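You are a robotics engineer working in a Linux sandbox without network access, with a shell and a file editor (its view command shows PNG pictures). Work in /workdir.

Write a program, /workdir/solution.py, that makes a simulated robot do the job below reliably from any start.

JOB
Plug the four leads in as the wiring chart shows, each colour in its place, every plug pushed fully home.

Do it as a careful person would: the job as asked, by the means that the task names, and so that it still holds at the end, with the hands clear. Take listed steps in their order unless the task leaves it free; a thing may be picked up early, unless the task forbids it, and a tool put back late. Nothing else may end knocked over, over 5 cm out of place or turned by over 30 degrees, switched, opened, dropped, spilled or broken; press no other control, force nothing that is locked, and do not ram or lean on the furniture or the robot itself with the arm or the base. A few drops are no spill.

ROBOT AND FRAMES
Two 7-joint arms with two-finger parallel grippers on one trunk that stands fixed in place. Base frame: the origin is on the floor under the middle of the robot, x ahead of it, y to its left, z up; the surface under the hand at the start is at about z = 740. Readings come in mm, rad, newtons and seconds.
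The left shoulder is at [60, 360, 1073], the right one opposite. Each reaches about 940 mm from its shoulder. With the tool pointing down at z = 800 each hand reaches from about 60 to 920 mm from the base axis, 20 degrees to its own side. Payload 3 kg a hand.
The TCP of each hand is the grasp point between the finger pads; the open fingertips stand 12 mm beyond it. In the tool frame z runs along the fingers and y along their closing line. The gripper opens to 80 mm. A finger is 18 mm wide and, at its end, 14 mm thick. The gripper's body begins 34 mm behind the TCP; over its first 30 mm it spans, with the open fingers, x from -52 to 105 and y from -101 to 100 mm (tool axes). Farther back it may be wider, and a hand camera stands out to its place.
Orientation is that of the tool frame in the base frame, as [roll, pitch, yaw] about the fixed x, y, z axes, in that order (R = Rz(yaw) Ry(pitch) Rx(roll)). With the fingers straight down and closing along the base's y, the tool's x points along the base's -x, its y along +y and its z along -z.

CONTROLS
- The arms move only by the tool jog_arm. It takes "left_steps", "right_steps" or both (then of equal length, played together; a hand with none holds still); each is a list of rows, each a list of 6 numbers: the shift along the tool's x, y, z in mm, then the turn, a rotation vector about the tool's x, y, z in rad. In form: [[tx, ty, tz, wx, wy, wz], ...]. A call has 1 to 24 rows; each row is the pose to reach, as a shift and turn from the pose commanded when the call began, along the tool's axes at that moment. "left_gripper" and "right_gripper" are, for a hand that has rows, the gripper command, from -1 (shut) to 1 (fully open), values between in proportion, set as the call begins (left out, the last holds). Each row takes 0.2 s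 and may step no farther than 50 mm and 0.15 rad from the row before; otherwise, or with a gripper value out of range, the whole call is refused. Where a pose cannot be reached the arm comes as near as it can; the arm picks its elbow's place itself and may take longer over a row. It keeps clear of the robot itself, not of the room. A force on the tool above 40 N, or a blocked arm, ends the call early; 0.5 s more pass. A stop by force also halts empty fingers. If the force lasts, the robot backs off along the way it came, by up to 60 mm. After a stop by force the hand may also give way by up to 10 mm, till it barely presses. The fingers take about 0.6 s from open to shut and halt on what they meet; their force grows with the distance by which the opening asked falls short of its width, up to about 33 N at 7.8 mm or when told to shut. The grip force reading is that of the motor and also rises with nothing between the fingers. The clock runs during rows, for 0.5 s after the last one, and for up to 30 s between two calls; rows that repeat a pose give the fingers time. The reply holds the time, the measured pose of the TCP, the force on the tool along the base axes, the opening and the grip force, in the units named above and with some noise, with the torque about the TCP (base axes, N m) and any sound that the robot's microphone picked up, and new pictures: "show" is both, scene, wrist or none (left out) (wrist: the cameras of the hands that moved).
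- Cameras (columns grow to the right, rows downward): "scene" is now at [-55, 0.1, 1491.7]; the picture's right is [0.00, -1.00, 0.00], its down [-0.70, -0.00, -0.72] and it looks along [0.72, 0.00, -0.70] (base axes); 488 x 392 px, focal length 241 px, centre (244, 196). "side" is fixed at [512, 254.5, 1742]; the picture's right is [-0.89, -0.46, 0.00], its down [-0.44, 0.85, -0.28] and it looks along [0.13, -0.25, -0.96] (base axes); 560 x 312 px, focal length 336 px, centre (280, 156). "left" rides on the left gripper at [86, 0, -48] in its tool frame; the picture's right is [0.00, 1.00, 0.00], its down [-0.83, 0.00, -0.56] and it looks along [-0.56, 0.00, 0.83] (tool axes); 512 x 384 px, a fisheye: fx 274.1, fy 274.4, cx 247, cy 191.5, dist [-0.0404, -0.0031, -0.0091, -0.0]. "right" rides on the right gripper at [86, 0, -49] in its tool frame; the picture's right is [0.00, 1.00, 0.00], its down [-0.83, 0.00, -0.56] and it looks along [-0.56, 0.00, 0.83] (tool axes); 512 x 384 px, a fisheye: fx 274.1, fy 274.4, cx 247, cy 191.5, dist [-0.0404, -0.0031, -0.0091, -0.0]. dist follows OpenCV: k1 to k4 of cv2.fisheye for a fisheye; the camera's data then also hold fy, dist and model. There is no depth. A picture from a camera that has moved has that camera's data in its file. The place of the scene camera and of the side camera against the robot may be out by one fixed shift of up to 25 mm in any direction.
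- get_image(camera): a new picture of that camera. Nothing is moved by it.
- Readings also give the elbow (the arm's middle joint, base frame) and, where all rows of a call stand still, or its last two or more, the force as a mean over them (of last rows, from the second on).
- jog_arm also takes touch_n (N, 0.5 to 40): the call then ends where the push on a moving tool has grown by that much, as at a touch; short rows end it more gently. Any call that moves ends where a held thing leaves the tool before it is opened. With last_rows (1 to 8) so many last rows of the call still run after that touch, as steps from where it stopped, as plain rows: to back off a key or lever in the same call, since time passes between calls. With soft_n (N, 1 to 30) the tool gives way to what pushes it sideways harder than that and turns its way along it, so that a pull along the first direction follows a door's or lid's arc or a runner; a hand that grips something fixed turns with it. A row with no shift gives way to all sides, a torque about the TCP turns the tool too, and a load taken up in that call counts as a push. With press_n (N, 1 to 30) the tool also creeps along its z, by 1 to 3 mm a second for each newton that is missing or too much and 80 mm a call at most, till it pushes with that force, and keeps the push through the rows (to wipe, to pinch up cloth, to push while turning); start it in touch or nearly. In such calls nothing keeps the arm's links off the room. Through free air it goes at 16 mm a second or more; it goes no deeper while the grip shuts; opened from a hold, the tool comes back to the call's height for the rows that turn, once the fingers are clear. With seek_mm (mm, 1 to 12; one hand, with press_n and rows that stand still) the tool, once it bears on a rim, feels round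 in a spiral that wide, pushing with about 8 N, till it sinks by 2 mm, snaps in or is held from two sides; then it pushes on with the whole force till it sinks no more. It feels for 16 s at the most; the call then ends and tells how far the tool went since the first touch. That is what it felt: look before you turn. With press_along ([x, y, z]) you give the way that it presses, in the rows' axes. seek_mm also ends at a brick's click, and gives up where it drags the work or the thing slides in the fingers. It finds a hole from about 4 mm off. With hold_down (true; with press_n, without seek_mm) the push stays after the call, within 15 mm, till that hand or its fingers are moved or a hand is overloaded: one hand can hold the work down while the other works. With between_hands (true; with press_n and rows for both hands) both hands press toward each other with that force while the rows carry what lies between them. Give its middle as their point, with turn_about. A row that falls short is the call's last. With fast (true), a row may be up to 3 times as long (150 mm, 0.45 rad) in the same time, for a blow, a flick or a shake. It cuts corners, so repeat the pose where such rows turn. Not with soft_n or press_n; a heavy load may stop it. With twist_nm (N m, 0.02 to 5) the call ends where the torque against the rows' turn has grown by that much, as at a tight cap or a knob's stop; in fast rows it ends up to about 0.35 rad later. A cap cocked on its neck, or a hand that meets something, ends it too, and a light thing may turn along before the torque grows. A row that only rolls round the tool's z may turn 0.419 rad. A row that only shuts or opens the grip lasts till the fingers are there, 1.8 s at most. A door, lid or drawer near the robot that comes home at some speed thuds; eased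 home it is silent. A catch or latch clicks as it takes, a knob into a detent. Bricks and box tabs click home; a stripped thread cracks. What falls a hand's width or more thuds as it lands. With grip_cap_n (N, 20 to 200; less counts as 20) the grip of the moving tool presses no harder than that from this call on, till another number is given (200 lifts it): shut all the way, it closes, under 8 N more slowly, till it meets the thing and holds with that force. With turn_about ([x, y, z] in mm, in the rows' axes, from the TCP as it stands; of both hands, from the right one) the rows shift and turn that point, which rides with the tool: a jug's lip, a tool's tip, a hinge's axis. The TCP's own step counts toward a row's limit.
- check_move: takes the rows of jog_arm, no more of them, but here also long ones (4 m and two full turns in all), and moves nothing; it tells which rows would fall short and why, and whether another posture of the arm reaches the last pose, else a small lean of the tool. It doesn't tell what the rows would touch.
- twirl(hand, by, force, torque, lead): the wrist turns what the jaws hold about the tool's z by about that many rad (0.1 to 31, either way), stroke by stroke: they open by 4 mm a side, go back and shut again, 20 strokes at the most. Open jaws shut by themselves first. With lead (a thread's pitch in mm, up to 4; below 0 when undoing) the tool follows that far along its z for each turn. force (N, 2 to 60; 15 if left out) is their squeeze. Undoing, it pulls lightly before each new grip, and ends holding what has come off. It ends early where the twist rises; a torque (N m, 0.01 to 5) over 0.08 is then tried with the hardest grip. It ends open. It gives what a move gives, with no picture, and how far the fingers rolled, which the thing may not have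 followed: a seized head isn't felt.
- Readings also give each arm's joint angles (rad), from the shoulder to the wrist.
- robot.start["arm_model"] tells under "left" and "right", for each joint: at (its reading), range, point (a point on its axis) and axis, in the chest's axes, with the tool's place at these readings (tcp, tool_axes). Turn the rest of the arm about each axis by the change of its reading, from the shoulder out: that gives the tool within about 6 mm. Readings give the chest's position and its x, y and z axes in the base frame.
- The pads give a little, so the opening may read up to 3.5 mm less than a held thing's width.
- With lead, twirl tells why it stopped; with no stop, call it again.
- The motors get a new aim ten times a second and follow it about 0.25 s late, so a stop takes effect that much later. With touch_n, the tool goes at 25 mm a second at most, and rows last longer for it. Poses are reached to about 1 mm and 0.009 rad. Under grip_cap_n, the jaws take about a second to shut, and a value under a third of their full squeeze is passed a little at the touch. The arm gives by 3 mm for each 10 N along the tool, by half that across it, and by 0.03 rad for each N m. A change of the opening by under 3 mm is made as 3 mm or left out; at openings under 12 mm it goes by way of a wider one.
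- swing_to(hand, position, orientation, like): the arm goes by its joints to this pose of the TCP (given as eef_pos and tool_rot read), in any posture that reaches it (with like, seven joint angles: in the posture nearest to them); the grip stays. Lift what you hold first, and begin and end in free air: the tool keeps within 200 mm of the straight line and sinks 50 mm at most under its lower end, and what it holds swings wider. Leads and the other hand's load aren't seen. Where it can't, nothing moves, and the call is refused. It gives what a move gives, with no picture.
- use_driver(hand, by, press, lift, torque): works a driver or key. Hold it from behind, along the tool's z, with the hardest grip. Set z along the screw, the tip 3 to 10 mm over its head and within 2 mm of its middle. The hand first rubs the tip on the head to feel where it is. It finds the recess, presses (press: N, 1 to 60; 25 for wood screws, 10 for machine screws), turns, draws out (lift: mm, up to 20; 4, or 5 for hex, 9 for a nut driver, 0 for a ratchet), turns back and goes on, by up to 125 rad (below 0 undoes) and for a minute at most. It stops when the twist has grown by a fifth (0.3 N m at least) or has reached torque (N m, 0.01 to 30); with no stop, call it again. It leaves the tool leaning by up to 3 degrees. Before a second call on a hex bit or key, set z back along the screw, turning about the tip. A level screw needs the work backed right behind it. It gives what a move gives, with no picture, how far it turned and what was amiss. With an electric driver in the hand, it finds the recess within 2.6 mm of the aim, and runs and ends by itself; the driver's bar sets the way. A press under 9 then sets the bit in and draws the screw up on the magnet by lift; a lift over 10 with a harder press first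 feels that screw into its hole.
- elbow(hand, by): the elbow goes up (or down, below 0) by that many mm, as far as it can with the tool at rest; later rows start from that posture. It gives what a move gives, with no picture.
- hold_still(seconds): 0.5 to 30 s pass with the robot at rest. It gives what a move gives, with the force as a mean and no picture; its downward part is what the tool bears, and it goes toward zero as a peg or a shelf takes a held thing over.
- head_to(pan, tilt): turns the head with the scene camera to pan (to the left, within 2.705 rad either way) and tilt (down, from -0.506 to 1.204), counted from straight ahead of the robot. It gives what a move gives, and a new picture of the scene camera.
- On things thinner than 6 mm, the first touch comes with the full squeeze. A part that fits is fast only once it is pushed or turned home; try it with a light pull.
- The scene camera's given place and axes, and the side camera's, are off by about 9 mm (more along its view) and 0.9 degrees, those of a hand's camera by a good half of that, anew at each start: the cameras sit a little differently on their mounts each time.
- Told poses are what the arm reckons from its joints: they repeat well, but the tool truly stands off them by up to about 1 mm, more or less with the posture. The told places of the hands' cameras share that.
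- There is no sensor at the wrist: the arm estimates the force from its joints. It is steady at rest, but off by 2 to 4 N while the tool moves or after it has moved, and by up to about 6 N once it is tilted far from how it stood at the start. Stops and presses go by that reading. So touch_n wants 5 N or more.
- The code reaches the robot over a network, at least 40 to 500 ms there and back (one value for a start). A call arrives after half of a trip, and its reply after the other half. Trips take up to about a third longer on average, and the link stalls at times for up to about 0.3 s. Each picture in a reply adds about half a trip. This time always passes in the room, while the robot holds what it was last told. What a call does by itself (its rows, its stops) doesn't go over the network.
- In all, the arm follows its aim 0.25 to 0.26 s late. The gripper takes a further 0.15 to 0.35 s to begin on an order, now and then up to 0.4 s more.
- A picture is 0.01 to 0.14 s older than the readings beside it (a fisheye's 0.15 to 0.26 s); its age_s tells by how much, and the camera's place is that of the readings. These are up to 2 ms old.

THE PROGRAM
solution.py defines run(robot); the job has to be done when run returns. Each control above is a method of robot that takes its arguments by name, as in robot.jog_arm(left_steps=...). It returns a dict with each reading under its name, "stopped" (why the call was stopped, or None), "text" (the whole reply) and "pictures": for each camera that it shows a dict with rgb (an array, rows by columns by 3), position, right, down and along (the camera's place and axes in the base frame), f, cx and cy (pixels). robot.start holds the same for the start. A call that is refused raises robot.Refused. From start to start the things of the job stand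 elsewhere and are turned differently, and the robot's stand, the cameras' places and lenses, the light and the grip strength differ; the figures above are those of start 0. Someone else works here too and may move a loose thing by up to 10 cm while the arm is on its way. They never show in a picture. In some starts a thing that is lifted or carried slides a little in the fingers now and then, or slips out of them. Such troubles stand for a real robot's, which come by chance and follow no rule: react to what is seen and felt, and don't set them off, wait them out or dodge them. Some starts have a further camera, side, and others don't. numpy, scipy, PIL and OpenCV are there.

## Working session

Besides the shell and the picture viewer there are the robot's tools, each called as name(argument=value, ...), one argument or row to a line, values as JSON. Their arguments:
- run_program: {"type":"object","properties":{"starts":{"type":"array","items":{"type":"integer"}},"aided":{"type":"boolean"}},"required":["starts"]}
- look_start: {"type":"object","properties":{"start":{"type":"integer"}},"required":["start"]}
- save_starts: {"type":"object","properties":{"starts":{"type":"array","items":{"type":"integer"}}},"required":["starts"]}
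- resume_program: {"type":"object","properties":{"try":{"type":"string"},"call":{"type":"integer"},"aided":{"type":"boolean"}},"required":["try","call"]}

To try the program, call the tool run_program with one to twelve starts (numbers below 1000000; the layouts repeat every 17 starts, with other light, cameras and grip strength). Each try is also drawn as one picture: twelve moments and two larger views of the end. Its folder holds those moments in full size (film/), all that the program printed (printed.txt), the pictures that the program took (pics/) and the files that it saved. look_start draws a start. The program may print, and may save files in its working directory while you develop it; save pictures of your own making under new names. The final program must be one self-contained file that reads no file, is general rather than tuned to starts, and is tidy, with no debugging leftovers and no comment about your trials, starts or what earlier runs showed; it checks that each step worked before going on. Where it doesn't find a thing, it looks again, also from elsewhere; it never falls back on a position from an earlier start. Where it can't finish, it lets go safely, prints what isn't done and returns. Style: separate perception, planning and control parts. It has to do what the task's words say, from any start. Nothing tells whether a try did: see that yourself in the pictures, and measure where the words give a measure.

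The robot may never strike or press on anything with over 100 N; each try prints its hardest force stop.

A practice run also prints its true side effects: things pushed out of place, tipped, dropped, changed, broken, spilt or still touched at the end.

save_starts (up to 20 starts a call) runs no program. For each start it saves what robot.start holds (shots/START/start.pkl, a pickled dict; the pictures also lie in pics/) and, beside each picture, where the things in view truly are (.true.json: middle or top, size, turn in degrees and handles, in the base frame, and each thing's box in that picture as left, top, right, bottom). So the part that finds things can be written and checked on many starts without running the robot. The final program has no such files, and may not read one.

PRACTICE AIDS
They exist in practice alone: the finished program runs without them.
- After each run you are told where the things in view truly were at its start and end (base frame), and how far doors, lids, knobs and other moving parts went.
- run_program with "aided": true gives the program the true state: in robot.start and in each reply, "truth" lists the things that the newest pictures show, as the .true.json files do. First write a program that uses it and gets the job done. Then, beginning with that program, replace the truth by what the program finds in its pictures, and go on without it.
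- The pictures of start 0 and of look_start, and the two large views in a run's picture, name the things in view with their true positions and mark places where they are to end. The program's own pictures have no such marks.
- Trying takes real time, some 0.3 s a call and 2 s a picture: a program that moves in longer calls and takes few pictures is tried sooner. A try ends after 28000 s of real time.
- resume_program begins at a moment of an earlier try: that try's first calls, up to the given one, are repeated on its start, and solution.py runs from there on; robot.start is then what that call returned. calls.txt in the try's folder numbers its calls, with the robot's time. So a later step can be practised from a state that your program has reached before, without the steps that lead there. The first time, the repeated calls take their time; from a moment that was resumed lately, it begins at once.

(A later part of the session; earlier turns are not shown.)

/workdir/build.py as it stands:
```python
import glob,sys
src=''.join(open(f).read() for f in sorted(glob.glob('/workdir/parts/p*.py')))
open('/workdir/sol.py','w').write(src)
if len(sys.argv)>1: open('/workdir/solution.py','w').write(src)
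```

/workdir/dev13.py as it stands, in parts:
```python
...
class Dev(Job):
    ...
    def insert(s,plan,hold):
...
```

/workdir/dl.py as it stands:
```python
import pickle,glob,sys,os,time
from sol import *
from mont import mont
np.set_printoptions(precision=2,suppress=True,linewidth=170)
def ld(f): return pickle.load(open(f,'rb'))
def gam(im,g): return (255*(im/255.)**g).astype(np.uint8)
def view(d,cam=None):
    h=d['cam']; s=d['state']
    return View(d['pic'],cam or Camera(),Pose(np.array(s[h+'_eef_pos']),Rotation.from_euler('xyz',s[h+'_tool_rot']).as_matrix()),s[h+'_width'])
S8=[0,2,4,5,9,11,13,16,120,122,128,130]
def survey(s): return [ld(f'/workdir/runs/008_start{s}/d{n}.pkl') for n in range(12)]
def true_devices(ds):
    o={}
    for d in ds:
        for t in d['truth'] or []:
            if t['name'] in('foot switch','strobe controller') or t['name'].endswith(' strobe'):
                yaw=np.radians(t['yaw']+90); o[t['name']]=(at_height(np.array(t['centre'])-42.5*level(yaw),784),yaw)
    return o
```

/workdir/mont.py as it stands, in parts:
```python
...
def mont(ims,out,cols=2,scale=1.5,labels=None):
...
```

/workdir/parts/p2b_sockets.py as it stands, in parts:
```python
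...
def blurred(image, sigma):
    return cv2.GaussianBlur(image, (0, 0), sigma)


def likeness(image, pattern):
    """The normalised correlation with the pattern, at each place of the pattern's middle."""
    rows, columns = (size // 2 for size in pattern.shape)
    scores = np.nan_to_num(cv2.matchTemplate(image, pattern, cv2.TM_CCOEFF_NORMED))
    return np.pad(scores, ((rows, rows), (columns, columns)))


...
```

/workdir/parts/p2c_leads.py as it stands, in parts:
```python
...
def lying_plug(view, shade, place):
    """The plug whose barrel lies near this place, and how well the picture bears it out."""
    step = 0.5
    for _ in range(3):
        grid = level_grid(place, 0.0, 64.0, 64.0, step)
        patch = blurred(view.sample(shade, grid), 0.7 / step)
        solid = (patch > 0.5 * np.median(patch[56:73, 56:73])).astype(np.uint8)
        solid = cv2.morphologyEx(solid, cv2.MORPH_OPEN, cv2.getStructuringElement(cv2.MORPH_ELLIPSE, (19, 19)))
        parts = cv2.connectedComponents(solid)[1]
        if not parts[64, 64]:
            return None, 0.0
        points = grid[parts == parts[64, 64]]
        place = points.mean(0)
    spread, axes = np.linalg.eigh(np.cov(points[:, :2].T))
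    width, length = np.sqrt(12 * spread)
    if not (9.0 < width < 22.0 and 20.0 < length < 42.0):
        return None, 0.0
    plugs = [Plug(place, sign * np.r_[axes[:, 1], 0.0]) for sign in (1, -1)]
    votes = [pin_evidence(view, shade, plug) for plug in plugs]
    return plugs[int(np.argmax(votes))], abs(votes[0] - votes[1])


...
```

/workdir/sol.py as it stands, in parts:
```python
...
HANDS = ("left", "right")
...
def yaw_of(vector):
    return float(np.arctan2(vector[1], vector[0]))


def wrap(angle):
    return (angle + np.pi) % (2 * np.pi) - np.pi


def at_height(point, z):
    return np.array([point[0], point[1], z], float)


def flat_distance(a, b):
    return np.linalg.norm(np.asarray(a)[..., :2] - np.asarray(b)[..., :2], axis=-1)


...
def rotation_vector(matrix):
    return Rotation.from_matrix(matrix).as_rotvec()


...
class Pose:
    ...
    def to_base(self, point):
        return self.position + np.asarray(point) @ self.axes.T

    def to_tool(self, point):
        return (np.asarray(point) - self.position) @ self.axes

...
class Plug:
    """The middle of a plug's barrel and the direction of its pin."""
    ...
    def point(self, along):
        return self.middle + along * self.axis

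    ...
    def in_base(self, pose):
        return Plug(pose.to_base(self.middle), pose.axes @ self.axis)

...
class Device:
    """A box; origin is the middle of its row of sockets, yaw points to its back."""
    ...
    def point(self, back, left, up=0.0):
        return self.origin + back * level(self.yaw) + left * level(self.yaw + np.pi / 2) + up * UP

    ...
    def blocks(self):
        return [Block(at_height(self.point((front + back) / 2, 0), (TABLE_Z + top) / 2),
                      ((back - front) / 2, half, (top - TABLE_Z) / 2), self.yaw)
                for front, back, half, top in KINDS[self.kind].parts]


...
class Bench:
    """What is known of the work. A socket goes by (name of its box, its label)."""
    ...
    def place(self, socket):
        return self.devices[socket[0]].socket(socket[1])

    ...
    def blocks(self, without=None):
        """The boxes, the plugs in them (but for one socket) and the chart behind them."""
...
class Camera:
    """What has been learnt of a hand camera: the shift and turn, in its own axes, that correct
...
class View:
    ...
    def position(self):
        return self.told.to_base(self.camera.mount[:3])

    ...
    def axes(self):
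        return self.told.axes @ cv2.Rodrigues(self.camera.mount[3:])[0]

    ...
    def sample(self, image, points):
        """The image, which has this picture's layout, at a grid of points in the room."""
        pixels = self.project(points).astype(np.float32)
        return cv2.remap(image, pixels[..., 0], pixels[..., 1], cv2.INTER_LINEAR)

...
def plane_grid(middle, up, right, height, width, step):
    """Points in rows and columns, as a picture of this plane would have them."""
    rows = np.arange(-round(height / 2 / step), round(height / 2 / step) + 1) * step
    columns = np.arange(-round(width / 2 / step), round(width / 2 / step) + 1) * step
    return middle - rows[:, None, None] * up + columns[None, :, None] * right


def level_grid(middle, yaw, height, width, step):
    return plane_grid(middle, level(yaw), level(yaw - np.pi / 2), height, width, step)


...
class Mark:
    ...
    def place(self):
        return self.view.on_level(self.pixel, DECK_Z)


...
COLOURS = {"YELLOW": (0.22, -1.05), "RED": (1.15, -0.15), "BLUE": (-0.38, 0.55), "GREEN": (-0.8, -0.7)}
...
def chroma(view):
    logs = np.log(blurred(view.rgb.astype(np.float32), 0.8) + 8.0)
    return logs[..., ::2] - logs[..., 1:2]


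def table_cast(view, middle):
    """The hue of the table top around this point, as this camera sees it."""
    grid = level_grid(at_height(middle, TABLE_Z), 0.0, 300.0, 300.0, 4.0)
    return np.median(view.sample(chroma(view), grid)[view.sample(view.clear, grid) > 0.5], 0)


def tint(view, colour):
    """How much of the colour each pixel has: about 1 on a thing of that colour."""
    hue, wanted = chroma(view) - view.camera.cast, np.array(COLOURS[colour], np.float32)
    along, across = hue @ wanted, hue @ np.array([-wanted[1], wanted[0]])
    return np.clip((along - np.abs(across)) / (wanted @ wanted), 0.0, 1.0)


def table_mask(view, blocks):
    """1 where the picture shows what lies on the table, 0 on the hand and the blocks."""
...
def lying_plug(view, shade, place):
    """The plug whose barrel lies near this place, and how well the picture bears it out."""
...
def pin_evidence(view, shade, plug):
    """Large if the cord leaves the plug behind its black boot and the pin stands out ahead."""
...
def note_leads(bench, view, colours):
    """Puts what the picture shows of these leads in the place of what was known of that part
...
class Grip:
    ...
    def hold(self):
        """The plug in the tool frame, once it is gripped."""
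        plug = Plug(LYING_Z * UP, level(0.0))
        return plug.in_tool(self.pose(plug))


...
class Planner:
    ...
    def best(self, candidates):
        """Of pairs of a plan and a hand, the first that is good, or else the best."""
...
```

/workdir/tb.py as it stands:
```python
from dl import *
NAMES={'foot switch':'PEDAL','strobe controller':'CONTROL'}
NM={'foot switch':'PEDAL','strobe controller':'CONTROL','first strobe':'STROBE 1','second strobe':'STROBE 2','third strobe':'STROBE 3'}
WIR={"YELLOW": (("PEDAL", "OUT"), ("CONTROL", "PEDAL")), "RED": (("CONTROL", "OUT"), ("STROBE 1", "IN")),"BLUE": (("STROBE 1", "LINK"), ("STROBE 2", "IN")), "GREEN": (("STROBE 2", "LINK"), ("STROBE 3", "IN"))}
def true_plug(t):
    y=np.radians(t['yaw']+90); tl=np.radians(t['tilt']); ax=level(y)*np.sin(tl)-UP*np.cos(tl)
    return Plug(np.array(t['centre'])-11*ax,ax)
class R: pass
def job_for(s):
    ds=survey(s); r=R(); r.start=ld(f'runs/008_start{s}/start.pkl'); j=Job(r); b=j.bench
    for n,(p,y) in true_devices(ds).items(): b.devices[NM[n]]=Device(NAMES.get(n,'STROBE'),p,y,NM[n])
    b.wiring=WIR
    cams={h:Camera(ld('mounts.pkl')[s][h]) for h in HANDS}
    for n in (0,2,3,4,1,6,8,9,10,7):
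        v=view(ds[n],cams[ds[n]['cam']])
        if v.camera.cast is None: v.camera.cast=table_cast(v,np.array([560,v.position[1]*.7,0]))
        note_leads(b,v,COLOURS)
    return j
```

View /workdir/v/a.png

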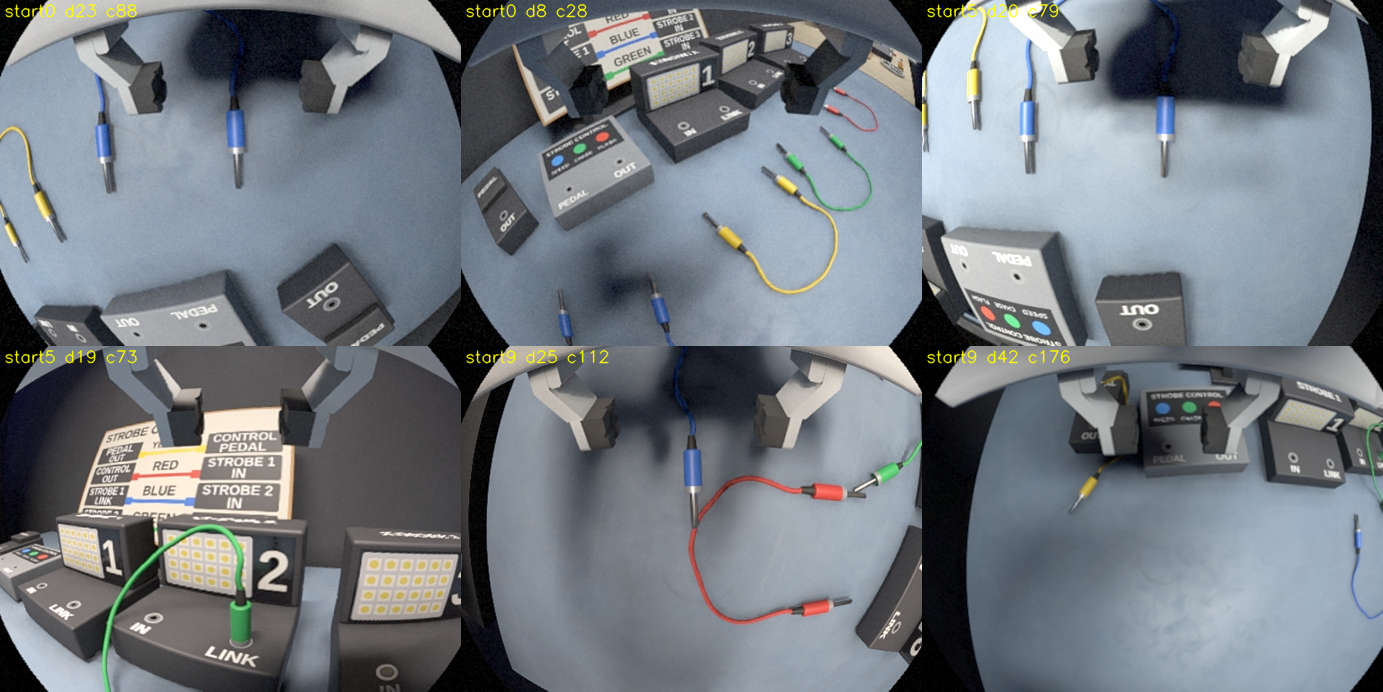

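```bash
cd /workdir && cat > ev_leads.py <<'E'
"""score note_leads on logged pictures"""
from tb import *
import sol
def runinfo(r):
    ds=[]; n=0
    while os.path.exists(f'runs/{r}/d{n}.pkl'): ds.append(ld(f'runs/{r}/d{n}.pkl')); n+=1
    s=int(r.split('start')[1]); M=ld('mounts.pkl')
    if os.path.exists(f'runs/{r}/mounts.pkl'): M={s:ld(f'runs/{r}/mounts.pkl')}
    cams={h:Camera(M[s][h].copy()) for h in HANDS}
    b=Bench(); b.wiring=WIR
    for n,(p,y) in true_devices(ds).items(): b.devices[NM[n]]=Device(NAMES.get(n,'STROBE'),p,y,NM[n])
    for d in ds:
        if d['cam'] in cams and cams[d['cam']].cast is None:
            v=view(d,cams[d['cam']]); v.camera.cast=table_cast(v,np.array([560,v.position[1]*.8,0]))
    return ds,cams,b
def score(runs,verbose=True):
    tot=0; miss=[]; errs=[]; false=[]
    for r in runs:
        ds,cams,b=runinfo(r)
        for n,d in enumerate(ds):
            if d['cam'] not in cams: continue
            v=view(d,cams[d['cam']])
            if v.opening<20 or v.axes[2,2]>-.6 or v.tool.position[2]<790: continue
            b.loose={}; b.cords={}; note_leads(b,v,COLOURS)
            inner=cv2.erode(table_mask(v,b.blocks()),np.ones((31,31),np.uint8),borderValue=0)
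            for c in COLOURS:
                T=[true_plug(t) for t in d['truth'] if t['name']==c.lower()+' plug']
                for p in T:
                    if p.middle[2]>765: continue
                    f=[q for q in b.loose[c] if flat_distance(q.middle,p.middle)<15]
                    dist=np.linalg.norm(p.middle-v.position)
                    if f: errs.append((r,n,c,dist,(f[0].middle-p.middle)@p.axis,np.cross(p.axis,f[0].middle-p.middle)[2],np.degrees(wrap(yaw_of(f[0].axis)-yaw_of(p.axis))),p.axis[2]))
                    elif dist<420 and (v.sample(inner,np.array([[p.point(-30),p.point(20)]]))>.5).all(): miss.append((r,n,c,int(dist)))
                for q in b.loose[c]:
                    if not any(flat_distance(q.middle,p.middle)<15 for p in T): false.append((r,n,c,q.middle.round().tolist()))
    E=np.array([e[3:] for e in errs]); print('found',len(E),'miss',len(miss),'false',len(false))
    for lo,hi in((0,220),(220,350),(350,600)):
        k=(E[:,0]>lo)&(E[:,0]<=hi)&(abs(E[:,3])<90)
        if k.any(): print(lo,k.sum(),'mean',E[k,1:4].mean(0),'sd',E[k,1:4].std(0),'max',abs(E[k,1:4]).max(0))
    if verbose: print('miss',miss); print('false',false); print('bad',[(e[:3],np.round(e[3:],1).tolist()) for e in errs if abs(e[6])>15])
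if __name__=='__main__': score(sys.argv[1:])
E
python3 ev_leads.py 014_start0 014_start5 014_start9 008_start{2,4,11,13,16,120,122,128,130}; sed -i 's/0.8) + 8.0)/0.8) + 24.0)/' parts/p2c_leads.py; python3 build.py; python3 ev_leads.py 014_start0 014_start5 014_start9 008_start{2,4,11,13,16,120,122,128,130}
```

```text
found 510 miss 19 false 3
0 12 mean [-2.18 -0.7   0.04] sd [1.54 1.32 0.7 ] max [6.01 2.97 1.23]
220 146 mean [-0.92 -0.11  0.26] sd [1.73 1.2  3.27] max [ 6.53  4.65 21.6 ]
350 352 mean [-1.1  -0.45 -0.19] sd [1.77 1.35 3.72] max [ 6.6   5.62 14.9 ]
miss [('014_start0', 23, 'BLUE', 199), ('014_start0', 25, 'BLUE', 199), ('014_start0', 27, 'BLUE', 199), ('014_start0', 29, 'BLUE', 199), ('014_start5', 10, 'RED', 385), ('014_start5', 20, 'BLUE', 193), ('014_start5', 21, 'BLUE', 272), ('014_start5', 21, 'BLUE', 297), ('014_start9', 10, 'RED', 302), ('014_start9', 24, 'BLUE', 366), ('014_start9', 25, 'BLUE', 196), ('014_start9', 27, 'BLUE', 196), ('014_start9', 29, 'BLUE', 196), ('014_start9', 42, 'YELLOW', 372), ('014_start9', 43, 'GREEN', 252), ('014_start9', 44, 'GREEN', 321), ('014_start9', 45, 'GREEN', 214), ('008_start11', 10, 'GREEN', 393), ('008_start13', 3, 'BLUE', 411)]
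false [('014_start9', 43, 'GREEN', [637.0, -114.0, 747.0]), ('014_start9', 44, 'GREEN', [636.0, -116.0, 747.0]), ('014_start9', 45, 'GREEN', [637.0, -117.0, 747.0])]
bad [(('014_start5', 22, 'GREEN'), [297.1, 3.4, 2.2, 21.6, -0.2]), (('014_start5', 32, 'GREEN'), [244.8, -2.8, -4.7, 20.6, -0.2]), (('014_start9', 20, 'BLUE'), [222.8, -6.5, -0.8, 16.8, -0.0])]
found 513 miss 19 false 3
0 12 mean [-1.65 -0.72  0.56] sd [1.14 1.31 0.92] max [2.82 2.97 3.19]
220 150 mean [-0.78 -0.16  0.03] sd [1.74 1.21 2.58] max [ 6.52  4.82 19.86]
350 351 mean [-0.99 -0.42 -0.24] sd [1.79 1.3  3.64] max [ 6.46  4.79 13.96]
miss [('014_start0', 7, 'BLUE', 345), ('014_start0', 23, 'BLUE', 199), ('014_start0', 25, 'BLUE', 199), ('014_start0', 27, 'BLUE', 199), ('014_start0', 29, 'BLUE', 199), ('014_start5', 10, 'RED', 385), ('014_start5', 20, 'BLUE', 193), ('014_start5', 21, 'BLUE', 297), ('014_start5', 22, 'GREEN', 297), ('014_start9', 25, 'BLUE', 196), ('014_start9', 27, 'BLUE', 196), ('014_start9', 29, 'BLUE', 196), ('014_start9', 42, 'YELLOW', 372), ('014_start9', 43, 'GREEN', 252), ('014_start9', 44, 'GREEN', 321), ('014_start9', 45, 'GREEN', 214), ('008_start13', 3, 'BLUE', 411), ('008_start16', 4, 'YELLOW', 334), ('008_start122', 4, 'BLUE', 352)]
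false [('014_start9', 43, 'GREEN', [637.0, -114.0, 747.0]), ('014_start9', 44, 'GREEN', [636.0, -116.0, 747.0]), ('014_start9', 45, 'GREEN', [637.0, -117.0, 747.0])]
bad [(('014_start5', 32, 'GREEN'), [244.8, -2.8, -4.8, 19.9, -0.2])]
```

```bash
cd /workdir && cat > /tmp/c.py <<'E'
import sys; sys.path.insert(0,'/workdir')
from ev_leads import *
ims=[]
for r,n,c in (('014_start0',23,'BLUE'),('014_start5',20,'BLUE'),('014_start9',25,'BLUE'),('014_start9',45,'GREEN'),('014_start5',32,'GREEN'),('014_start9',42,'YELLOW')):
    ds,cams,b=runinfo(r); d=ds[n]; v=view(d,cams[d['cam']]); sh=tint(v,c)*table_mask(v,b.blocks())
    p=min([true_plug(t) for t in d['truth'] if t['name']==c.lower()+' plug' and t['centre'][2]<765],key=lambda p:np.linalg.norm(p.middle-v.position))
    q,s=lying_plug(v,sh,at_height(p.middle,747)); print(r,n,p,q,s, q and [pin_evidence(v,sh,Plug(q.middle,k*q.axis)) for k in(1,-1)],v.camera.cast)
    g=level_grid(at_height(p.middle,747),yaw_of(p.axis),130,90,.4)
    ims+=[gam(v.sample(v.rgb,g),.7),np.repeat((v.sample(sh,g)*255).astype(np.uint8)[...,None],3,2)]
mont(ims,'v/a.png',6,1)
E
python3 /tmp/c.py
```

```text
014_start0 23 Plug(middle=array([696.2 , 324.99, 747.  ]), axis=array([ 0.89, -0.45, -0.  ])) None 0.0 None [-0.1   0.11]
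014_start5 20 Plug(middle=array([564.  , 439.19, 747.  ]), axis=array([ 1.  , -0.02, -0.  ])) None 0.0 None [-0.08  0.06]
014_start9 25 Plug(middle=array([ 444.78, -177.48,  747.  ]), axis=array([ 0.29, -0.96, -0.  ])) None 0.0 None [-0.05  0.06]
014_start9 45 Plug(middle=array([ 616.68, -132.98,  749.72]), axis=array([ 0.76,  0.63, -0.16])) None 0.0 None [-0.1   0.09]
014_start5 32 Plug(middle=array([619.85, -88.41, 749.72]), axis=array([-0.9 , -0.42, -0.16])) Plug(middle=array([620.72, -82.65, 747.  ]), axis=array([-0.7 , -0.71, -0.  ])) 1.04264 [np.float32(-1.2810919), np.float32(-2.323732)] [-0.04  0.06]
014_start9 42 Plug(middle=array([648.88, 487.15, 747.  ]), axis=array([ 0.83, -0.56, -0.  ])) Plug(middle=array([668.24, 472.64, 747.  ]), axis=array([-0.83,  0.55,  0.  ])) 0.5509281 [np.float32(-1.6532338), np.float32(-2.204162)] [-0.1   0.09]
```

View /workdir/v/a.png

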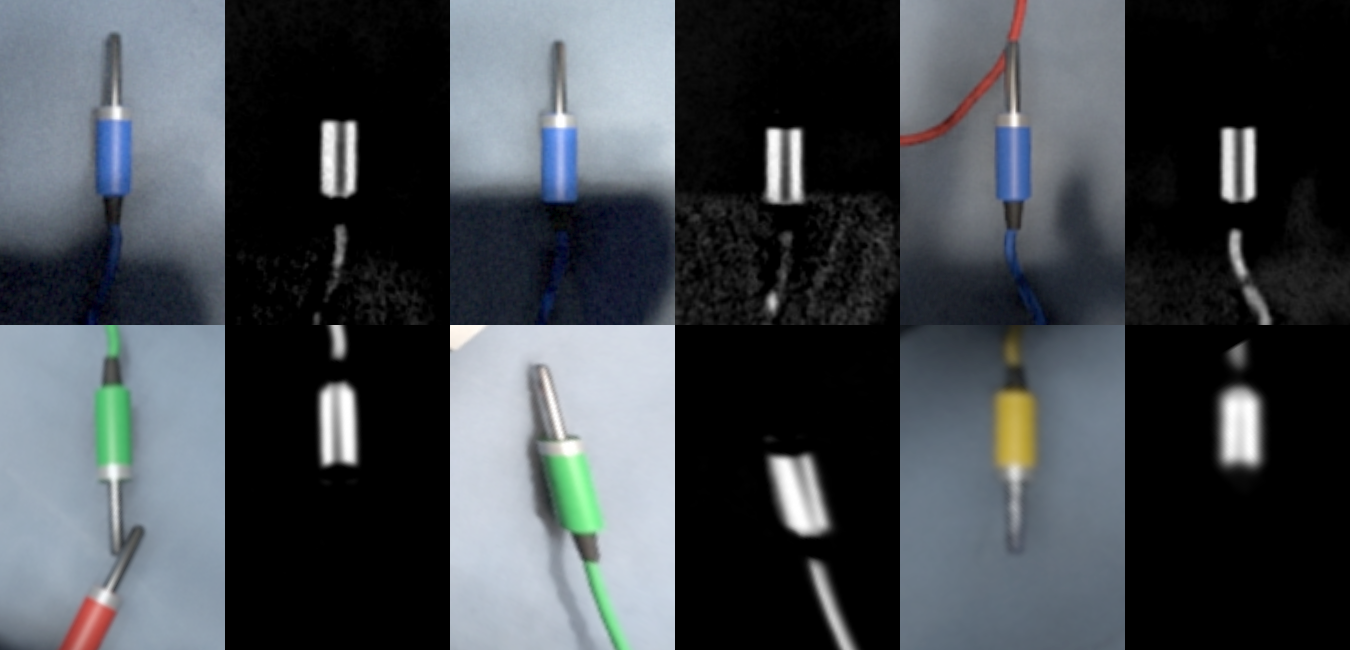

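```bash
cd /workdir && python3 - <<'E'
import re
p='parts/p2c_leads.py'; s=open(p).read()
s=s.replace("0.8) + 24.0)","0.8) + 14.0)")
s=s.replace("""        patch = blurred(view.sample(shade, grid), 0.7 / step)
""","""        patch = blurred(view.sample(shade, grid), 0.7 / step)
        patch = cv2.morphologyEx(patch, cv2.MORPH_CLOSE, disc(11))      # over the shine
""")
s=s.replace("cv2.getStructuringElement(cv2.MORPH_ELLIPSE, (19, 19))","disc(19)")
open(p,'w').write(s)
p='parts/p2b_sockets.py'; s=open(p).read()
s=s.replace("def likeness(","""def disc(size):
    return cv2.getStructuringElement(cv2.MORPH_ELLIPSE, (size, size))


def likeness(""",1)
open(p,'w').write(s)
p='ev_leads.py'; s=open(p).read()
s=s.replace("T=[true_plug(t) for t in d['truth'] if t['name']==c.lower()+' plug']","T=[true_plug(t) for t in d['truth'] if t['name']==c.lower()+' plug']\n                for i,p in enumerate(T):\n                    o=Plug(p.point(11)+11*p.axis*[1,1,-1],p.axis*[-1,-1,1])\n                    if n>12 and any(flat_distance(q.middle,o.middle)<10 for q in b.loose[c]): T[i]=o")
open(p,'w').write(s)
E
python3 build.py; python3 ev_leads.py 014_start0 014_start5 014_start9 008_start{2,4,11,13,16,120,122,128,130}
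```

```text
found 526 miss 6 false 0
0 20 mean [-1.19 -0.49 -0.09] sd [1.42 1.12 0.71] max [3.01 2.91 1.27]
220 154 mean [-0.9  -0.1   0.03] sd [1.71 1.13 2.51] max [ 6.45  4.69 19.86]
350 352 mean [-1.07 -0.41 -0.3 ] sd [1.78 1.28 3.69] max [ 6.44  4.84 14.36]
miss [('014_start5', 10, 'RED', 385), ('014_start5', 22, 'GREEN', 297), ('014_start9', 10, 'RED', 302), ('014_start9', 24, 'BLUE', 366), ('014_start9', 42, 'YELLOW', 372), ('008_start13', 3, 'BLUE', 411)]
false []
bad [(('014_start5', 32, 'GREEN'), [244.8, -2.7, -4.7, 19.9, -0.2])]
```

```bash
cd /workdir
cat > hd.py <<'E'
"""held-plug pictures with truth"""
from ev_leads import *
def held(runs):
    for r in runs:
        ds,cams,b=runinfo(r)
        for n,d in enumerate(ds):
            if d['cam'] not in cams: continue
            v=view(d,cams[d['cam']])
            if not 11<v.opening<15: continue
            T=[t for t in d['truth'] if t['name'].endswith(' plug') and np.linalg.norm(t['centre']-v.tool.position)<35]
            if not T: continue
            t=T[0]; c=v.tool.to_tool(t['centre']); best=[]
            for th in np.arange(10,110,.5):
                ax=v.tool.axes@[np.sin(np.radians(th)),0,np.cos(np.radians(th))]; best.append(abs(np.degrees(np.arccos(-ax[2]))-t['tilt'])+.002*abs(th-50))
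            yield r,n,v,t['name'].split()[0].upper(),c,np.arange(10,110,.5)[np.argmin(best)]
E
cat > /tmp/c.py <<'E'
import sys; sys.path.insert(0,'/workdir')
from hd import *
ims=[];L=[]
H=PLUGGING_GRIP.hold(); print(H)
for r,n,v,c,cen,th in held(['014_start0','014_start5','014_start9']):
    if v.tool.position[2]<850 and v.tool.position[2]>770: continue
    p=H.in_base(v.tool); g=plane_grid(p.point(12),p.axis,v.tool.axes[:,1],100,22,.3)
    im=v.sample(v.rgb,g); ims.append(gam(np.clip(im*(200/np.percentile(im,99)),0,255),.7)); L.append(f'{n} {th:.0f}')
mont(ims[:50],'v/a.png',25,1,L)
E
python3 /tmp/c.py
```

```text
Plug(middle=array([-3.43,  0.  ,  9.09]), axis=array([0.71, 0.  , 0.71]))
```

View /workdir/v/a.png

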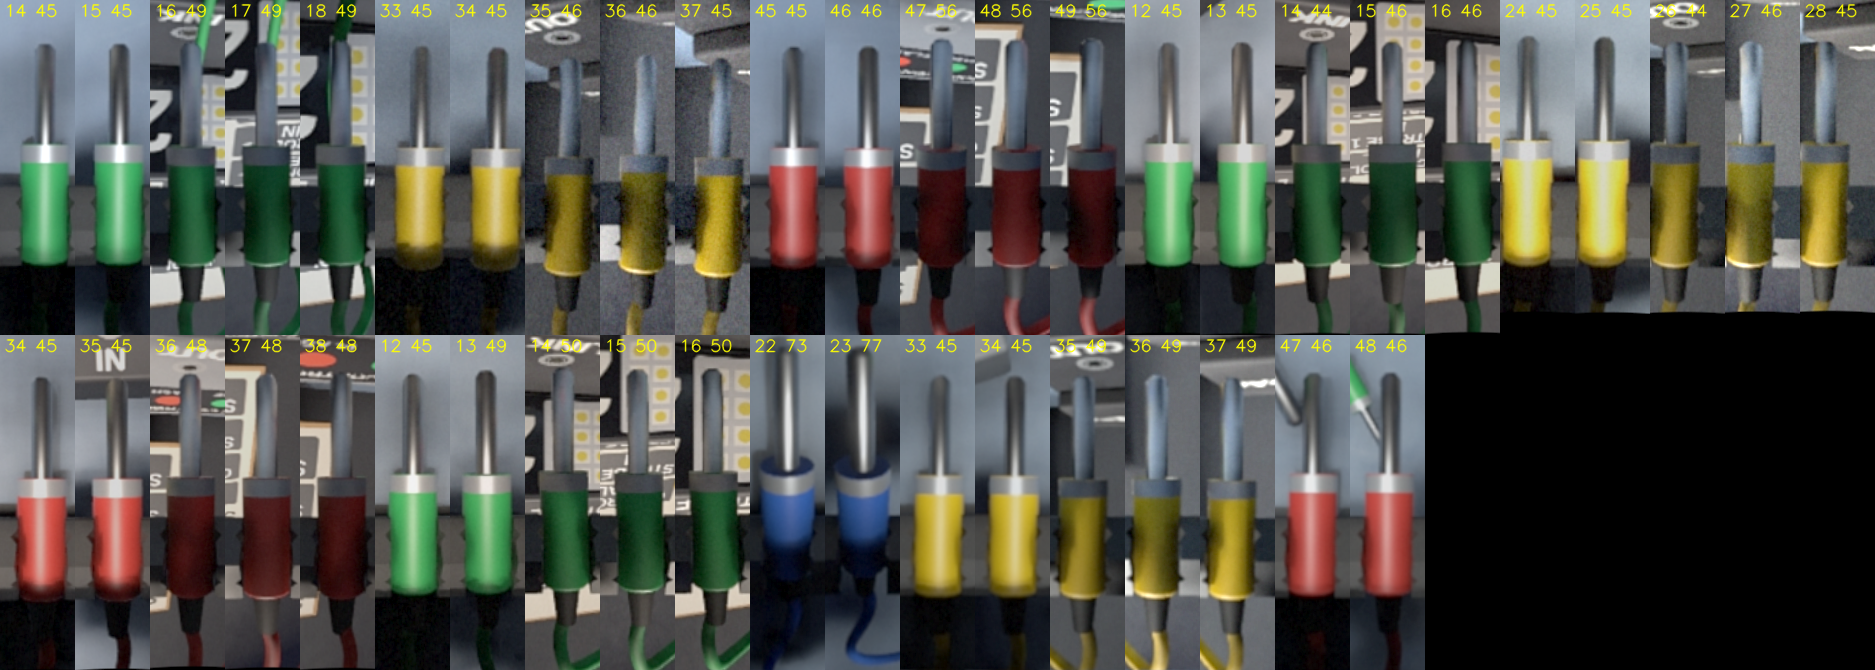

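```bash
cd /workdir && cat > parts/p2d_hold.py <<'E'


# ---- The plug in the hand

# Edges across a plug that the hand camera sees: (place along the axis, distance from it).
RIMS = np.array([(-BARREL_HALF, 6.6), (BARREL_HALF, BARREL_RADIUS), (PIN_END, 0.0)])


def peak(values, places, near, within):
    """The place of the greatest value near this place, finer than the places' spacing."""
    fine = np.arange(near - within, near + within, 0.02)
    return fine[np.argmax(CubicSpline(places, values)(fine))]


def held_plug(views, colour, expected):
    """The plug in the tool frame, from pictures with different things behind it; or None.

    Its barrel gives its sideways place. The lengths that barrel and pin seem to have tell how
    far each is from the camera, and so how the plug has turned between the fingers."""
    step, across = 0.25, np.array([0.0, 1.0, 0.0])
    grid = plane_grid(expected.point(12.0), -expected.axis, across, 104.0, 32.0, step)
    along, aside = (grid[:, 0] - expected.middle) @ expected.axis, grid[0, :, 1]
    shade = np.mean([view.sample(tint(view, colour), view.tool.to_base(grid)) for view in views], 0)
    shade = cv2.morphologyEx(blurred(shade, 0.5 / step), cv2.MORPH_CLOSE, disc(21))
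    height = np.percentile(shade[np.abs(along) < 25.0], 85)
    solid = cv2.morphologyEx((shade > 0.55 * height).astype(np.uint8), cv2.MORPH_OPEN, disc(35))
    rows = np.flatnonzero(solid.sum(1) * step > 11.0)
    if height < 0.2 or not 24.0 < len(rows) * step < 40.0:
        return None
    inner = rows[12:-12]
    line = np.polyfit(along[inner], solid[inner] @ aside / solid[inner].sum(1), 1)
    grid = grid + (np.polyval(line, along) - aside.mean())[:, None, None] * across
    off = np.abs(aside - aside.mean())

    hue_change, tip_change = 0.0, 0.0
    for view in views:
        image = view.sample(view.rgb.astype(np.float32), view.tool.to_base(grid))
        hue = (image[..., ::2] - image[..., 1:2])[:, off < 4.5].mean(1) @ COLOURS[colour]
        hue_change = hue_change + gaussian_filter1d(hue, 0.4 / step, order=1)
        change = np.linalg.norm(gaussian_filter1d(np.log(image + 12.0), 0.45 / step, axis=0, order=1), axis=2)
        tip_change = tip_change + np.sqrt(change[:, off < 1.5].mean(1)) - 0.7 * np.sqrt(change[:, (off > 4.0) & (off < 6.0)].mean(1))
    top, bottom = peak(hue_change, along, along[rows[0]], 2.5), peak(-hue_change, along, along[rows[-1]], 2.5)
    seen = np.array([top, bottom, peak(tip_change, along, bottom + 33.5, 4.0)])
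    eye = views[0].tool.to_tool(views[0].position)
    return seen, line, eye
E
cat > /tmp/c.py <<'E'
import sys; sys.path.insert(0,'/workdir')
from hd import *
from scipy.interpolate import CubicSpline
from scipy.ndimage import gaussian_filter1d
exec(open('parts/p2d_hold.py').read())
H=PLUGGING_GRIP.hold(); N=np.cross([0,1,0],H.axis)
for r,n,v,c,cen,th in held(['014_start0','014_start5','014_start9','009_start0','009_start5','009_start16']):
    if v.tool.position[2]<850 and v.tool.position[2]>770 or th>60: continue
    o=held_plug([v],c,H)
    if o is None: print(r,n,None); continue
    s,line,eye=o
    print(r[:3]+r[9:],n,c[0],'z%d'%v.tool.position[2],'th',th,'cen %.1f %.1f %.1f'%((cen-H.point(11))@H.axis,(cen-H.middle)@N,cen[1]),'| b %.2f ab %.2f bd %.2f'%(s[1],s[1]-s[0],s[2]-s[1]),'line',np.round([line[0]*57,line[1]],1),'eye %.1f %.1f'%((eye-H.middle)@H.axis,(eye-H.middle)@N))
E
python3 /tmp/c.py
```

```text
0140 14 G z755 th 45.0 cen 1.9 0.9 0.0 | b 13.37 ab 30.51 bd 35.58 line [-0.3  2.2] eye 16.4 111.4
0140 15 G z860 th 45.0 cen 1.7 1.0 0.0 | b 13.42 ab 30.44 bd 35.48 line [-0.4  2.1] eye 16.5 111.3
0140 16 G z862 th 49.0 cen 1.1 1.6 -0.3 | b 12.39 ab 30.06 bd 37.48 line [-0.9  1.6] eye 15.9 111.5
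014_start0 17 None
014_start0 18 None
0140 33 Y z756 th 45.0 cen -3.3 -0.8 -0.9 | b 12.24 ab 24.51 bd 35.98 line [-0.1  2.2] eye 16.3 106.5
0140 34 Y z861 th 45.0 cen -3.3 -0.4 -0.1 | b 11.91 ab 24.68 bd 35.88 line [0.1 2.6] eye 15.9 106.5
014_start0 35 None
014_start0 36 None
014_start0 37 None
0140 45 R z755 th 45.0 cen 0.5 1.8 0.2 | b 12.38 ab 27.30 bd 35.68 line [-0.3  1.8] eye 16.1 111.4
0140 46 R z860 th 46.0 cen 0.6 1.1 0.3 | b 12.07 ab 30.18 bd 35.88 line [-0.6  1.9] eye 15.9 111.3
0140 47 R z861 th 56.0 cen 0.9 3.7 -0.6 | b 11.21 ab 28.71 bd 29.72 line [5.4 1.2] eye 16.2 112.0
0140 48 R z862 th 56.0 cen 1.0 3.1 -0.6 | b 11.08 ab 28.95 bd 37.48 line [-0.9  1. ] eye 16.2 111.8
014_start0 49 None
0145 12 G z755 th 45.0 cen -0.2 0.9 -0.1 | b 13.55 ab 30.92 bd 35.74 line [0.1 1.9] eye 19.0 95.4
0145 13 G z860 th 45.0 cen 0.2 1.2 -0.4 | b 13.46 ab 31.01 bd 35.90 line [-0.   1.5] eye 18.9 95.8
0145 14 G z861 th 44.0 cen 0.6 1.2 0.7 | b 13.23 ab 30.48 bd 36.34 line [-1.7  1.9] eye 18.6 95.7
0145 15 G z861 th 46.0 cen 0.8 1.3 0.5 | b 13.37 ab 30.87 bd 36.16 line [0.3 1.8] eye 18.8 96.0
0145 16 G z862 th 46.0 cen 0.8 1.9 0.4 | b 13.79 ab 30.79 bd 33.82 line [-1.4  1.9] eye 19.1 96.0
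0145 24 Y z754 th 45.0 cen 1.9 2.7 0.6 | b 14.14 ab 28.90 bd 37.14 line [ 1.1 -3.3] eye 27.8 100.3
0145 25 Y z860 th 45.0 cen 1.3 2.3 1.2 | b 13.92 ab 28.76 bd 37.02 line [ 1.2 -3. ] eye 27.5 100.3
0145 26 Y z862 th 44.0 cen 1.0 0.9 0.1 | b 12.93 ab 30.68 bd 36.94 line [ 2.6 -4. ] eye 25.8 98.3
0145 27 Y z862 th 46.0 cen 1.0 1.5 0.6 | b 13.01 ab 30.76 bd 36.02 line [ 2.3 -4. ] eye 26.0 98.3
0145 28 Y z863 th 45.0 cen 0.7 0.7 -0.3 | b 13.18 ab 30.79 bd 36.90 line [ 2.5 -4.3] eye 26.2 98.0
0145 34 R z754 th 45.0 cen 0.7 2.1 -0.5 | b 13.40 ab 26.67 bd 36.00 line [0.7 1.2] eye 19.0 96.0
0145 35 R z860 th 45.0 cen 0.0 1.0 -0.3 | b 13.41 ab 25.68 bd 31.92 line [0.5 1.4] eye 19.0 95.6
0145 36 R z861 th 48.0 cen 0.9 1.3 -0.0 | b 13.81 ab 30.52 bd 33.20 line [3. 1.] eye 19.1 95.7
0145 37 R z861 th 48.0 cen 0.6 1.8 -0.1 | b 13.54 ab 30.63 bd 36.80 line [1.1 1.5] eye 18.9 95.8
0145 38 R z861 th 48.0 cen 0.2 1.5 0.5 | b 13.73 ab 30.48 bd 37.08 line [4.  1.1] eye 19.0 96.4
0149 12 G z755 th 45.0 cen 2.0 0.7 -0.3 | b 14.83 ab 30.35 bd 35.54 line [-0.7  0.5] eye 20.1 103.5
0149 13 G z861 th 49.0 cen 2.0 1.7 -0.5 | b 14.57 ab 29.77 bd 36.84 line [-0.4  0.4] eye 20.2 103.6
0149 14 G z862 th 50.0 cen 2.4 1.4 -0.3 | b 15.21 ab 29.71 bd 37.44 line [-1.7  1.3] eye 21.0 103.6
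0149 15 G z862 th 50.0 cen 1.9 2.5 -0.8 | b 14.73 ab 29.48 bd 37.12 line [-1.1  1.3] eye 20.4 103.4
0149 16 G z863 th 50.5 cen 3.0 1.5 -0.5 | b 14.98 ab 29.48 bd 37.20 line [-1.8  1.4] eye 21.0 103.2
0149 33 Y z755 th 45.0 cen 0.6 0.8 0.1 | b 14.30 ab 30.53 bd 35.66 line [1.  0.1] eye 17.1 115.9
0149 34 Y z860 th 45.0 cen 0.8 1.4 0.2 | b 14.22 ab 30.46 bd 35.30 line [0.9 0.2] eye 17.2 115.8
0149 35 Y z862 th 49.0 cen 1.2 2.0 0.1 | b 13.26 ab 30.02 bd 36.72 line [ 1.9 -1.6] eye 16.5 114.5
0149 36 Y z862 th 49.0 cen 1.2 2.5 0.2 | b 13.45 ab 29.70 bd 36.84 line [ 2.2 -2.5] eye 16.7 114.5
0149 37 Y z863 th 49.0 cen 0.6 2.0 0.5 | b 12.82 ab 29.97 bd 36.86 line [ 1.9 -2. ] eye 16.1 114.3
0149 47 R z755 th 46.0 cen 2.1 1.7 -0.3 | b 14.94 ab 30.83 bd 35.82 line [ 1.2 -0.3] eye 16.6 115.9
0149 48 R z860 th 46.0 cen 1.9 1.4 0.4 | b 14.93 ab 30.80 bd 35.82 line [1.  0.1] eye 16.6 116.1
0090 12 Y z757 th 45.0 cen -3.1 -1.2 -0.2 | b 13.06 ab 25.58 bd 35.82 line [0.2 2.2] eye 16.4 106.4
0090 13 Y z1104 th 46.0 cen -1.9 -0.0 0.9 | b 13.11 ab 30.73 bd 36.02 line [0.  1.8] eye 16.3 106.6
0090 14 Y z872 th 50.5 cen -0.0 2.6 -0.8 | b 9.81 ab 29.38 bd 36.80 line [1.7 1.7] eye 13.6 103.7
0090 15 Y z862 th 51.0 cen 0.2 2.5 -0.1 | b 9.84 ab 29.48 bd 35.80 line [2.2 1.8] eye 13.4 103.9
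0095 12 Y z754 th 45.0 cen 0.3 1.5 1.2 | b 12.67 ab 27.69 bd 36.86 line [ 0.9 -3.1] eye 27.5 99.8
0095 13 Y z1104 th 45.0 cen 0.3 2.1 -0.4 | b 12.95 ab 31.59 bd 37.34 line [ 0.3 -3.4] eye 27.7 100.6
0095 14 Y z871 th 44.0 cen -0.4 1.0 0.6 | b 11.70 ab 30.97 bd 35.06 line [ 2.8 -4. ] eye 25.8 98.4
0095 15 Y z862 th 47.0 cen -1.0 0.8 -0.1 | b 11.21 ab 30.44 bd 37.04 line [ 2.7 -4.2] eye 25.7 98.5
00916 12 Y z755 th 45.0 cen 0.6 0.8 0.2 | b 14.25 ab 30.83 bd 35.82 line [0.5 0.8] eye 19.6 97.5
00916 13 Y z1105 th 45.0 cen 0.8 0.9 -0.2 | b 14.81 ab 23.83 bd 35.86 line [0.4 0.3] eye 20.0 97.3
00916 14 Y z871 th 44.0 cen 0.9 1.6 0.5 | b 13.72 ab 31.06 bd 35.98 line [2.2 1.2] eye 18.9 97.2
00916 15 Y z861 th 46.0 cen 0.7 1.4 0.5 | b 13.77 ab 30.88 bd 34.78 line [2.1 0.5] eye 19.1 97.0
```

```bash
cd /workdir && cat > /tmp/c.py <<'E'
import sys; sys.path.insert(0,'/workdir')
from hd import *
for r in ['014_start0','014_start5','014_start9']:
    ds,cams,b=runinfo(r)
    for h in HANDS:
        V=[view(d) for d in ds if d['cam']==h]
        E=np.array([v.tool.to_tool(v.told.position) for v in V]); A=np.array([rotation_vector((V[0].tool.axes.T@V[0].told.axes).T@v.tool.axes.T@v.told.axes) for v in V])
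        M=np.vstack([np.hstack([np.eye(3),v.tool.axes.T]) for v in V]); x=np.linalg.lstsq(M,E.ravel(),rcond=None)[0]
        print(r,h,len(V),'mean',E.mean(0),'sd',E.std(0),'| fit',x,'res',(M@x-E.ravel()).std().round(2),'ang sd',np.degrees(A.std(0)),'mount',cams[h].mount[:3],np.degrees(cams[h].mount[3:]))
        if r=='014_start0' and h=='left':
            for v,e,a in zip(V,E,A): print('   ',v.tool.position,e,np.degrees(a))
E
python3 /tmp/c.py; grep -l mounts.pkl *.py; cat t_ba.py | head -40
```

```text
014_start0 left 25 mean [ 86.85  -0.06 -49.22] sd [1.74 0.4  0.58] | fit [ 86.59  -0.02 -48.65   1.06  -0.26   1.61] res 0.2 ang sd [0.04 0.04 0.03] mount [ 0.53  7.25 -1.86] [ 0.11 -0.59  0.21]
    [ 606.   299.8 1079.1] [ 86.57  -0.5  -50.65] [ 0. -0.  0.]
    [ 670.5  268.  1009.1] [ 85.7   -0.91 -50.42] [-0.02  0.01  0.04]
    [655.5 200.1 995.6] [ 88.28   0.29 -49.4 ] [0.09 0.07 0.07]
    [648.3 153.6 974.4] [ 85.36   0.95 -50.01] [-0.03 -0.07  0.06]
    [ 606.    49.8 1078.9] [ 86.62  -0.48 -50.61] [0.05 0.01 0.06]
    [677.7 335.8 848.8] [ 88.54  -0.12 -48.78] [0.04 0.05 0.02]
    [678.  335.9 927.9] [ 88.64  -0.41 -49.19] [0.07 0.04 0.1 ]
    [678.5 333.5 848.9] [ 88.59  -0.28 -49.01] [0.04 0.08 0.03]
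    [678.2 334.2 928.4] [ 88.35   0.05 -49.04] [0.09 0.05 0.  ]
    [678.5 334.3 848.4] [ 88.53  -0.17 -48.99] [ 0.03 -0.01 -0.04]
    [678.6 334.1 928.8] [ 88.35  -0.88 -49.02] [-0.04  0.06  0.05]
    [678.6 333.7 848.8] [ 88.28  -0.21 -49.03] [ 0.05  0.04 -0.01]
    [678.  333.8 927.8] [ 88.76  -0.36 -48.78] [0.05 0.02 0.05]
    [619.4 -19.  848.3] [ 88.5   -0.01 -49.09] [0.05 0.03 0.08]
    [637.3 -24.2 756.7] [ 88.41   0.11 -49.07] [0.02 0.05 0.06]
    [637.3 -24.2 756.7] [ 88.41   0.08 -49.07] [0.01 0.03 0.01]
    [637.3 -24.4 861.3] [ 88.06   0.42 -49.42] [0.11 0.08 0.08]
    [807.7 343.4 861.5] [ 84.72   0.05 -48.87] [-0.02  0.05  0.01]
    [807.  343.3 862.8] [ 85.13   0.   -48.39] [0.02 0.06 0.05]
    [866.7 324.6 860.4] [ 84.66   0.18 -49.14] [-0.05 -0.02 -0.  ]
    [867.  325.1 842.4] [ 84.74   0.05 -48.78] [ 0.07 -0.04  0.02]
    [866.8 324.9 835.3] [ 84.59   0.44 -48.57] [-0.06 -0.01  0.02]
    [862.8 324.8 811.2] [ 84.61   0.   -48.88] [ 0.01 -0.08  0.01]
    [863.3 324.6 802.4] [ 84.29   0.12 -49.15] [ 0.08 -0.03 -0.02]
    [812.5 339.3 909.3] [ 84.59   0.14 -49.25] [0.   0.06 0.03]
014_start0 right 29 mean [ 86.09  -0.05 -49.33] sd [0.2  0.47 0.21] | fit [ 86.    -0.01 -49.01  -0.31  -0.47   0.14] res 0.16 ang sd [0.04 0.04 0.03] mount [-0.4   4.34 -7.9 ] [-0.04 -0.33  0.04]
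014_start5 left 17 mean [ 85.96   0.04 -49.57] sd [1.19 0.54 0.42] | fit [ 86.04   0.01 -48.96   0.6   -0.57   1.22] res 0.15 ang sd [0.12 0.08 0.05] mount [-0.72 -3.83  6.08] [-0.07  0.83  0.14]
014_start5 right 25 mean [ 86.11   0.07 -49.33] sd [0.3  0.24 0.26] | fit [ 86.02  -0.04 -48.88  -0.51  -0.07   0.23] res 0.2 ang sd [0.1  0.09 0.04] mount [2.34 4.49 8.02] [-0.33  0.17  0.13]
014_start9 left 29 mean [ 84.32  -0.   -47.52] sd [0.8  0.92 0.31] | fit [ 84.16  -0.01 -46.3   -0.56  -0.88   1.36] res 0.22 ang sd [0.03 0.06 0.05] mount [  3.12   2.69 -14.04] [0.18 0.51 0.5 ]
014_start9 right 21 mean [ 85.95   0.17 -49.21] sd [0.32 0.47 0.32] | fit [ 86.05  -0.02 -48.99  -0.34   0.52   0.04] res 0.22 ang sd [0.06 0.04 0.06] mount [-5.11  1.79  0.6 ] [-0.34 -0.21 -0.2 ]
ev_leads.py
t_ba.py
t_leads.py
tb.py
from dl import *
from t_marks import true_sockets
R,ALL=ld('marks.pkl')
def ba(marks,hands,freez=False):
    tracks=[]
    for k,h in sorted(zip(marks,hands),key=lambda a:-a[0].score):
        for t in tracks:
            if t[0][0].label==k.label and flat_distance(t[0][0].place,k.place)<45: t.append((k,h)); break
        else: tracks.append([(k,h)])
    P0=np.array([np.median([k.place for k,_ in t],0)[:2] for t in tracks])
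    pairs=[(i,j) for i in range(len(tracks)) for j in range(len(tracks)) if (tracks[i][0][0].label,tracks[j][0][0].label) in(('IN','LINK'),('PEDAL','OUT')) and np.linalg.norm(P0[i]-80*level(tracks[i][0][0].yaw+np.pi/2)[:2]-P0[j])<30]
    sig=np.array([4,4,4,.008,.008,.008])
    def res(x,raw=False):
        M={'left':x[:6]*sig,'right':x[6:12]*sig}; P=x[13:].reshape(-1,2); z=784+x[12]*(5 if freez else .01)
        r=[]
        for t,p in zip(tracks,P):
            for k,h in t:
                k.view.remount(M[h]); r.append(k.view.project(np.r_[p,z])-k.pixel)
        if raw: return np.array(r)
        return np.r_[np.ravel(r)/.5,[(np.linalg.norm(P[i]-P[j])-80)/.3 for i,j in pairs],x[:13]]
    x=least_squares(res,np.r_[np.zeros(13),P0.ravel()]).x
    x=least_squares(res,x,loss='soft_l1',f_scale=1.5).x
    return x[:6]*sig,x[6:12]*sig,x[12]*5,x[13:].reshape(-1,2),tracks,res(x,True)
if __name__=='__main__':
  MO={}
  for s in S8:
    ds=survey(s); T=true_sockets(ds); marks=[];hands=[]
    for n,d in enumerate(ds):
        v=view(d)
        for l,px,yaw,sc,ro in ALL[s,n]:
            if sc>.68: marks.append(Mark(l,v,px,yaw,sc)); hands.append(d['cam'])
    t=time.time()
    _,_,z,*_=ba(marks,hands,True)
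    ml,mr,_,P,tr,r=ba(marks,hands); MO[s]=dict(left=ml,right=mr)
    E=np.array([p-min(T,key=lambda t:np.linalg.norm(t[1][:2]-p))[1][:2] for p in P])
    print(s,len(marks),len(P),'res',np.percentile(np.linalg.norm(r,axis=1),[50,90,100]),'z%.1f'%z,'mean',E.mean(0),'max',np.abs(E).max(0),'L',ml[:3],np.degrees(ml[3:]),'R',mr[:3],np.degrees(mr[3:]))
  pickle.dump(MO,open('mounts.pkl','wb'))
```

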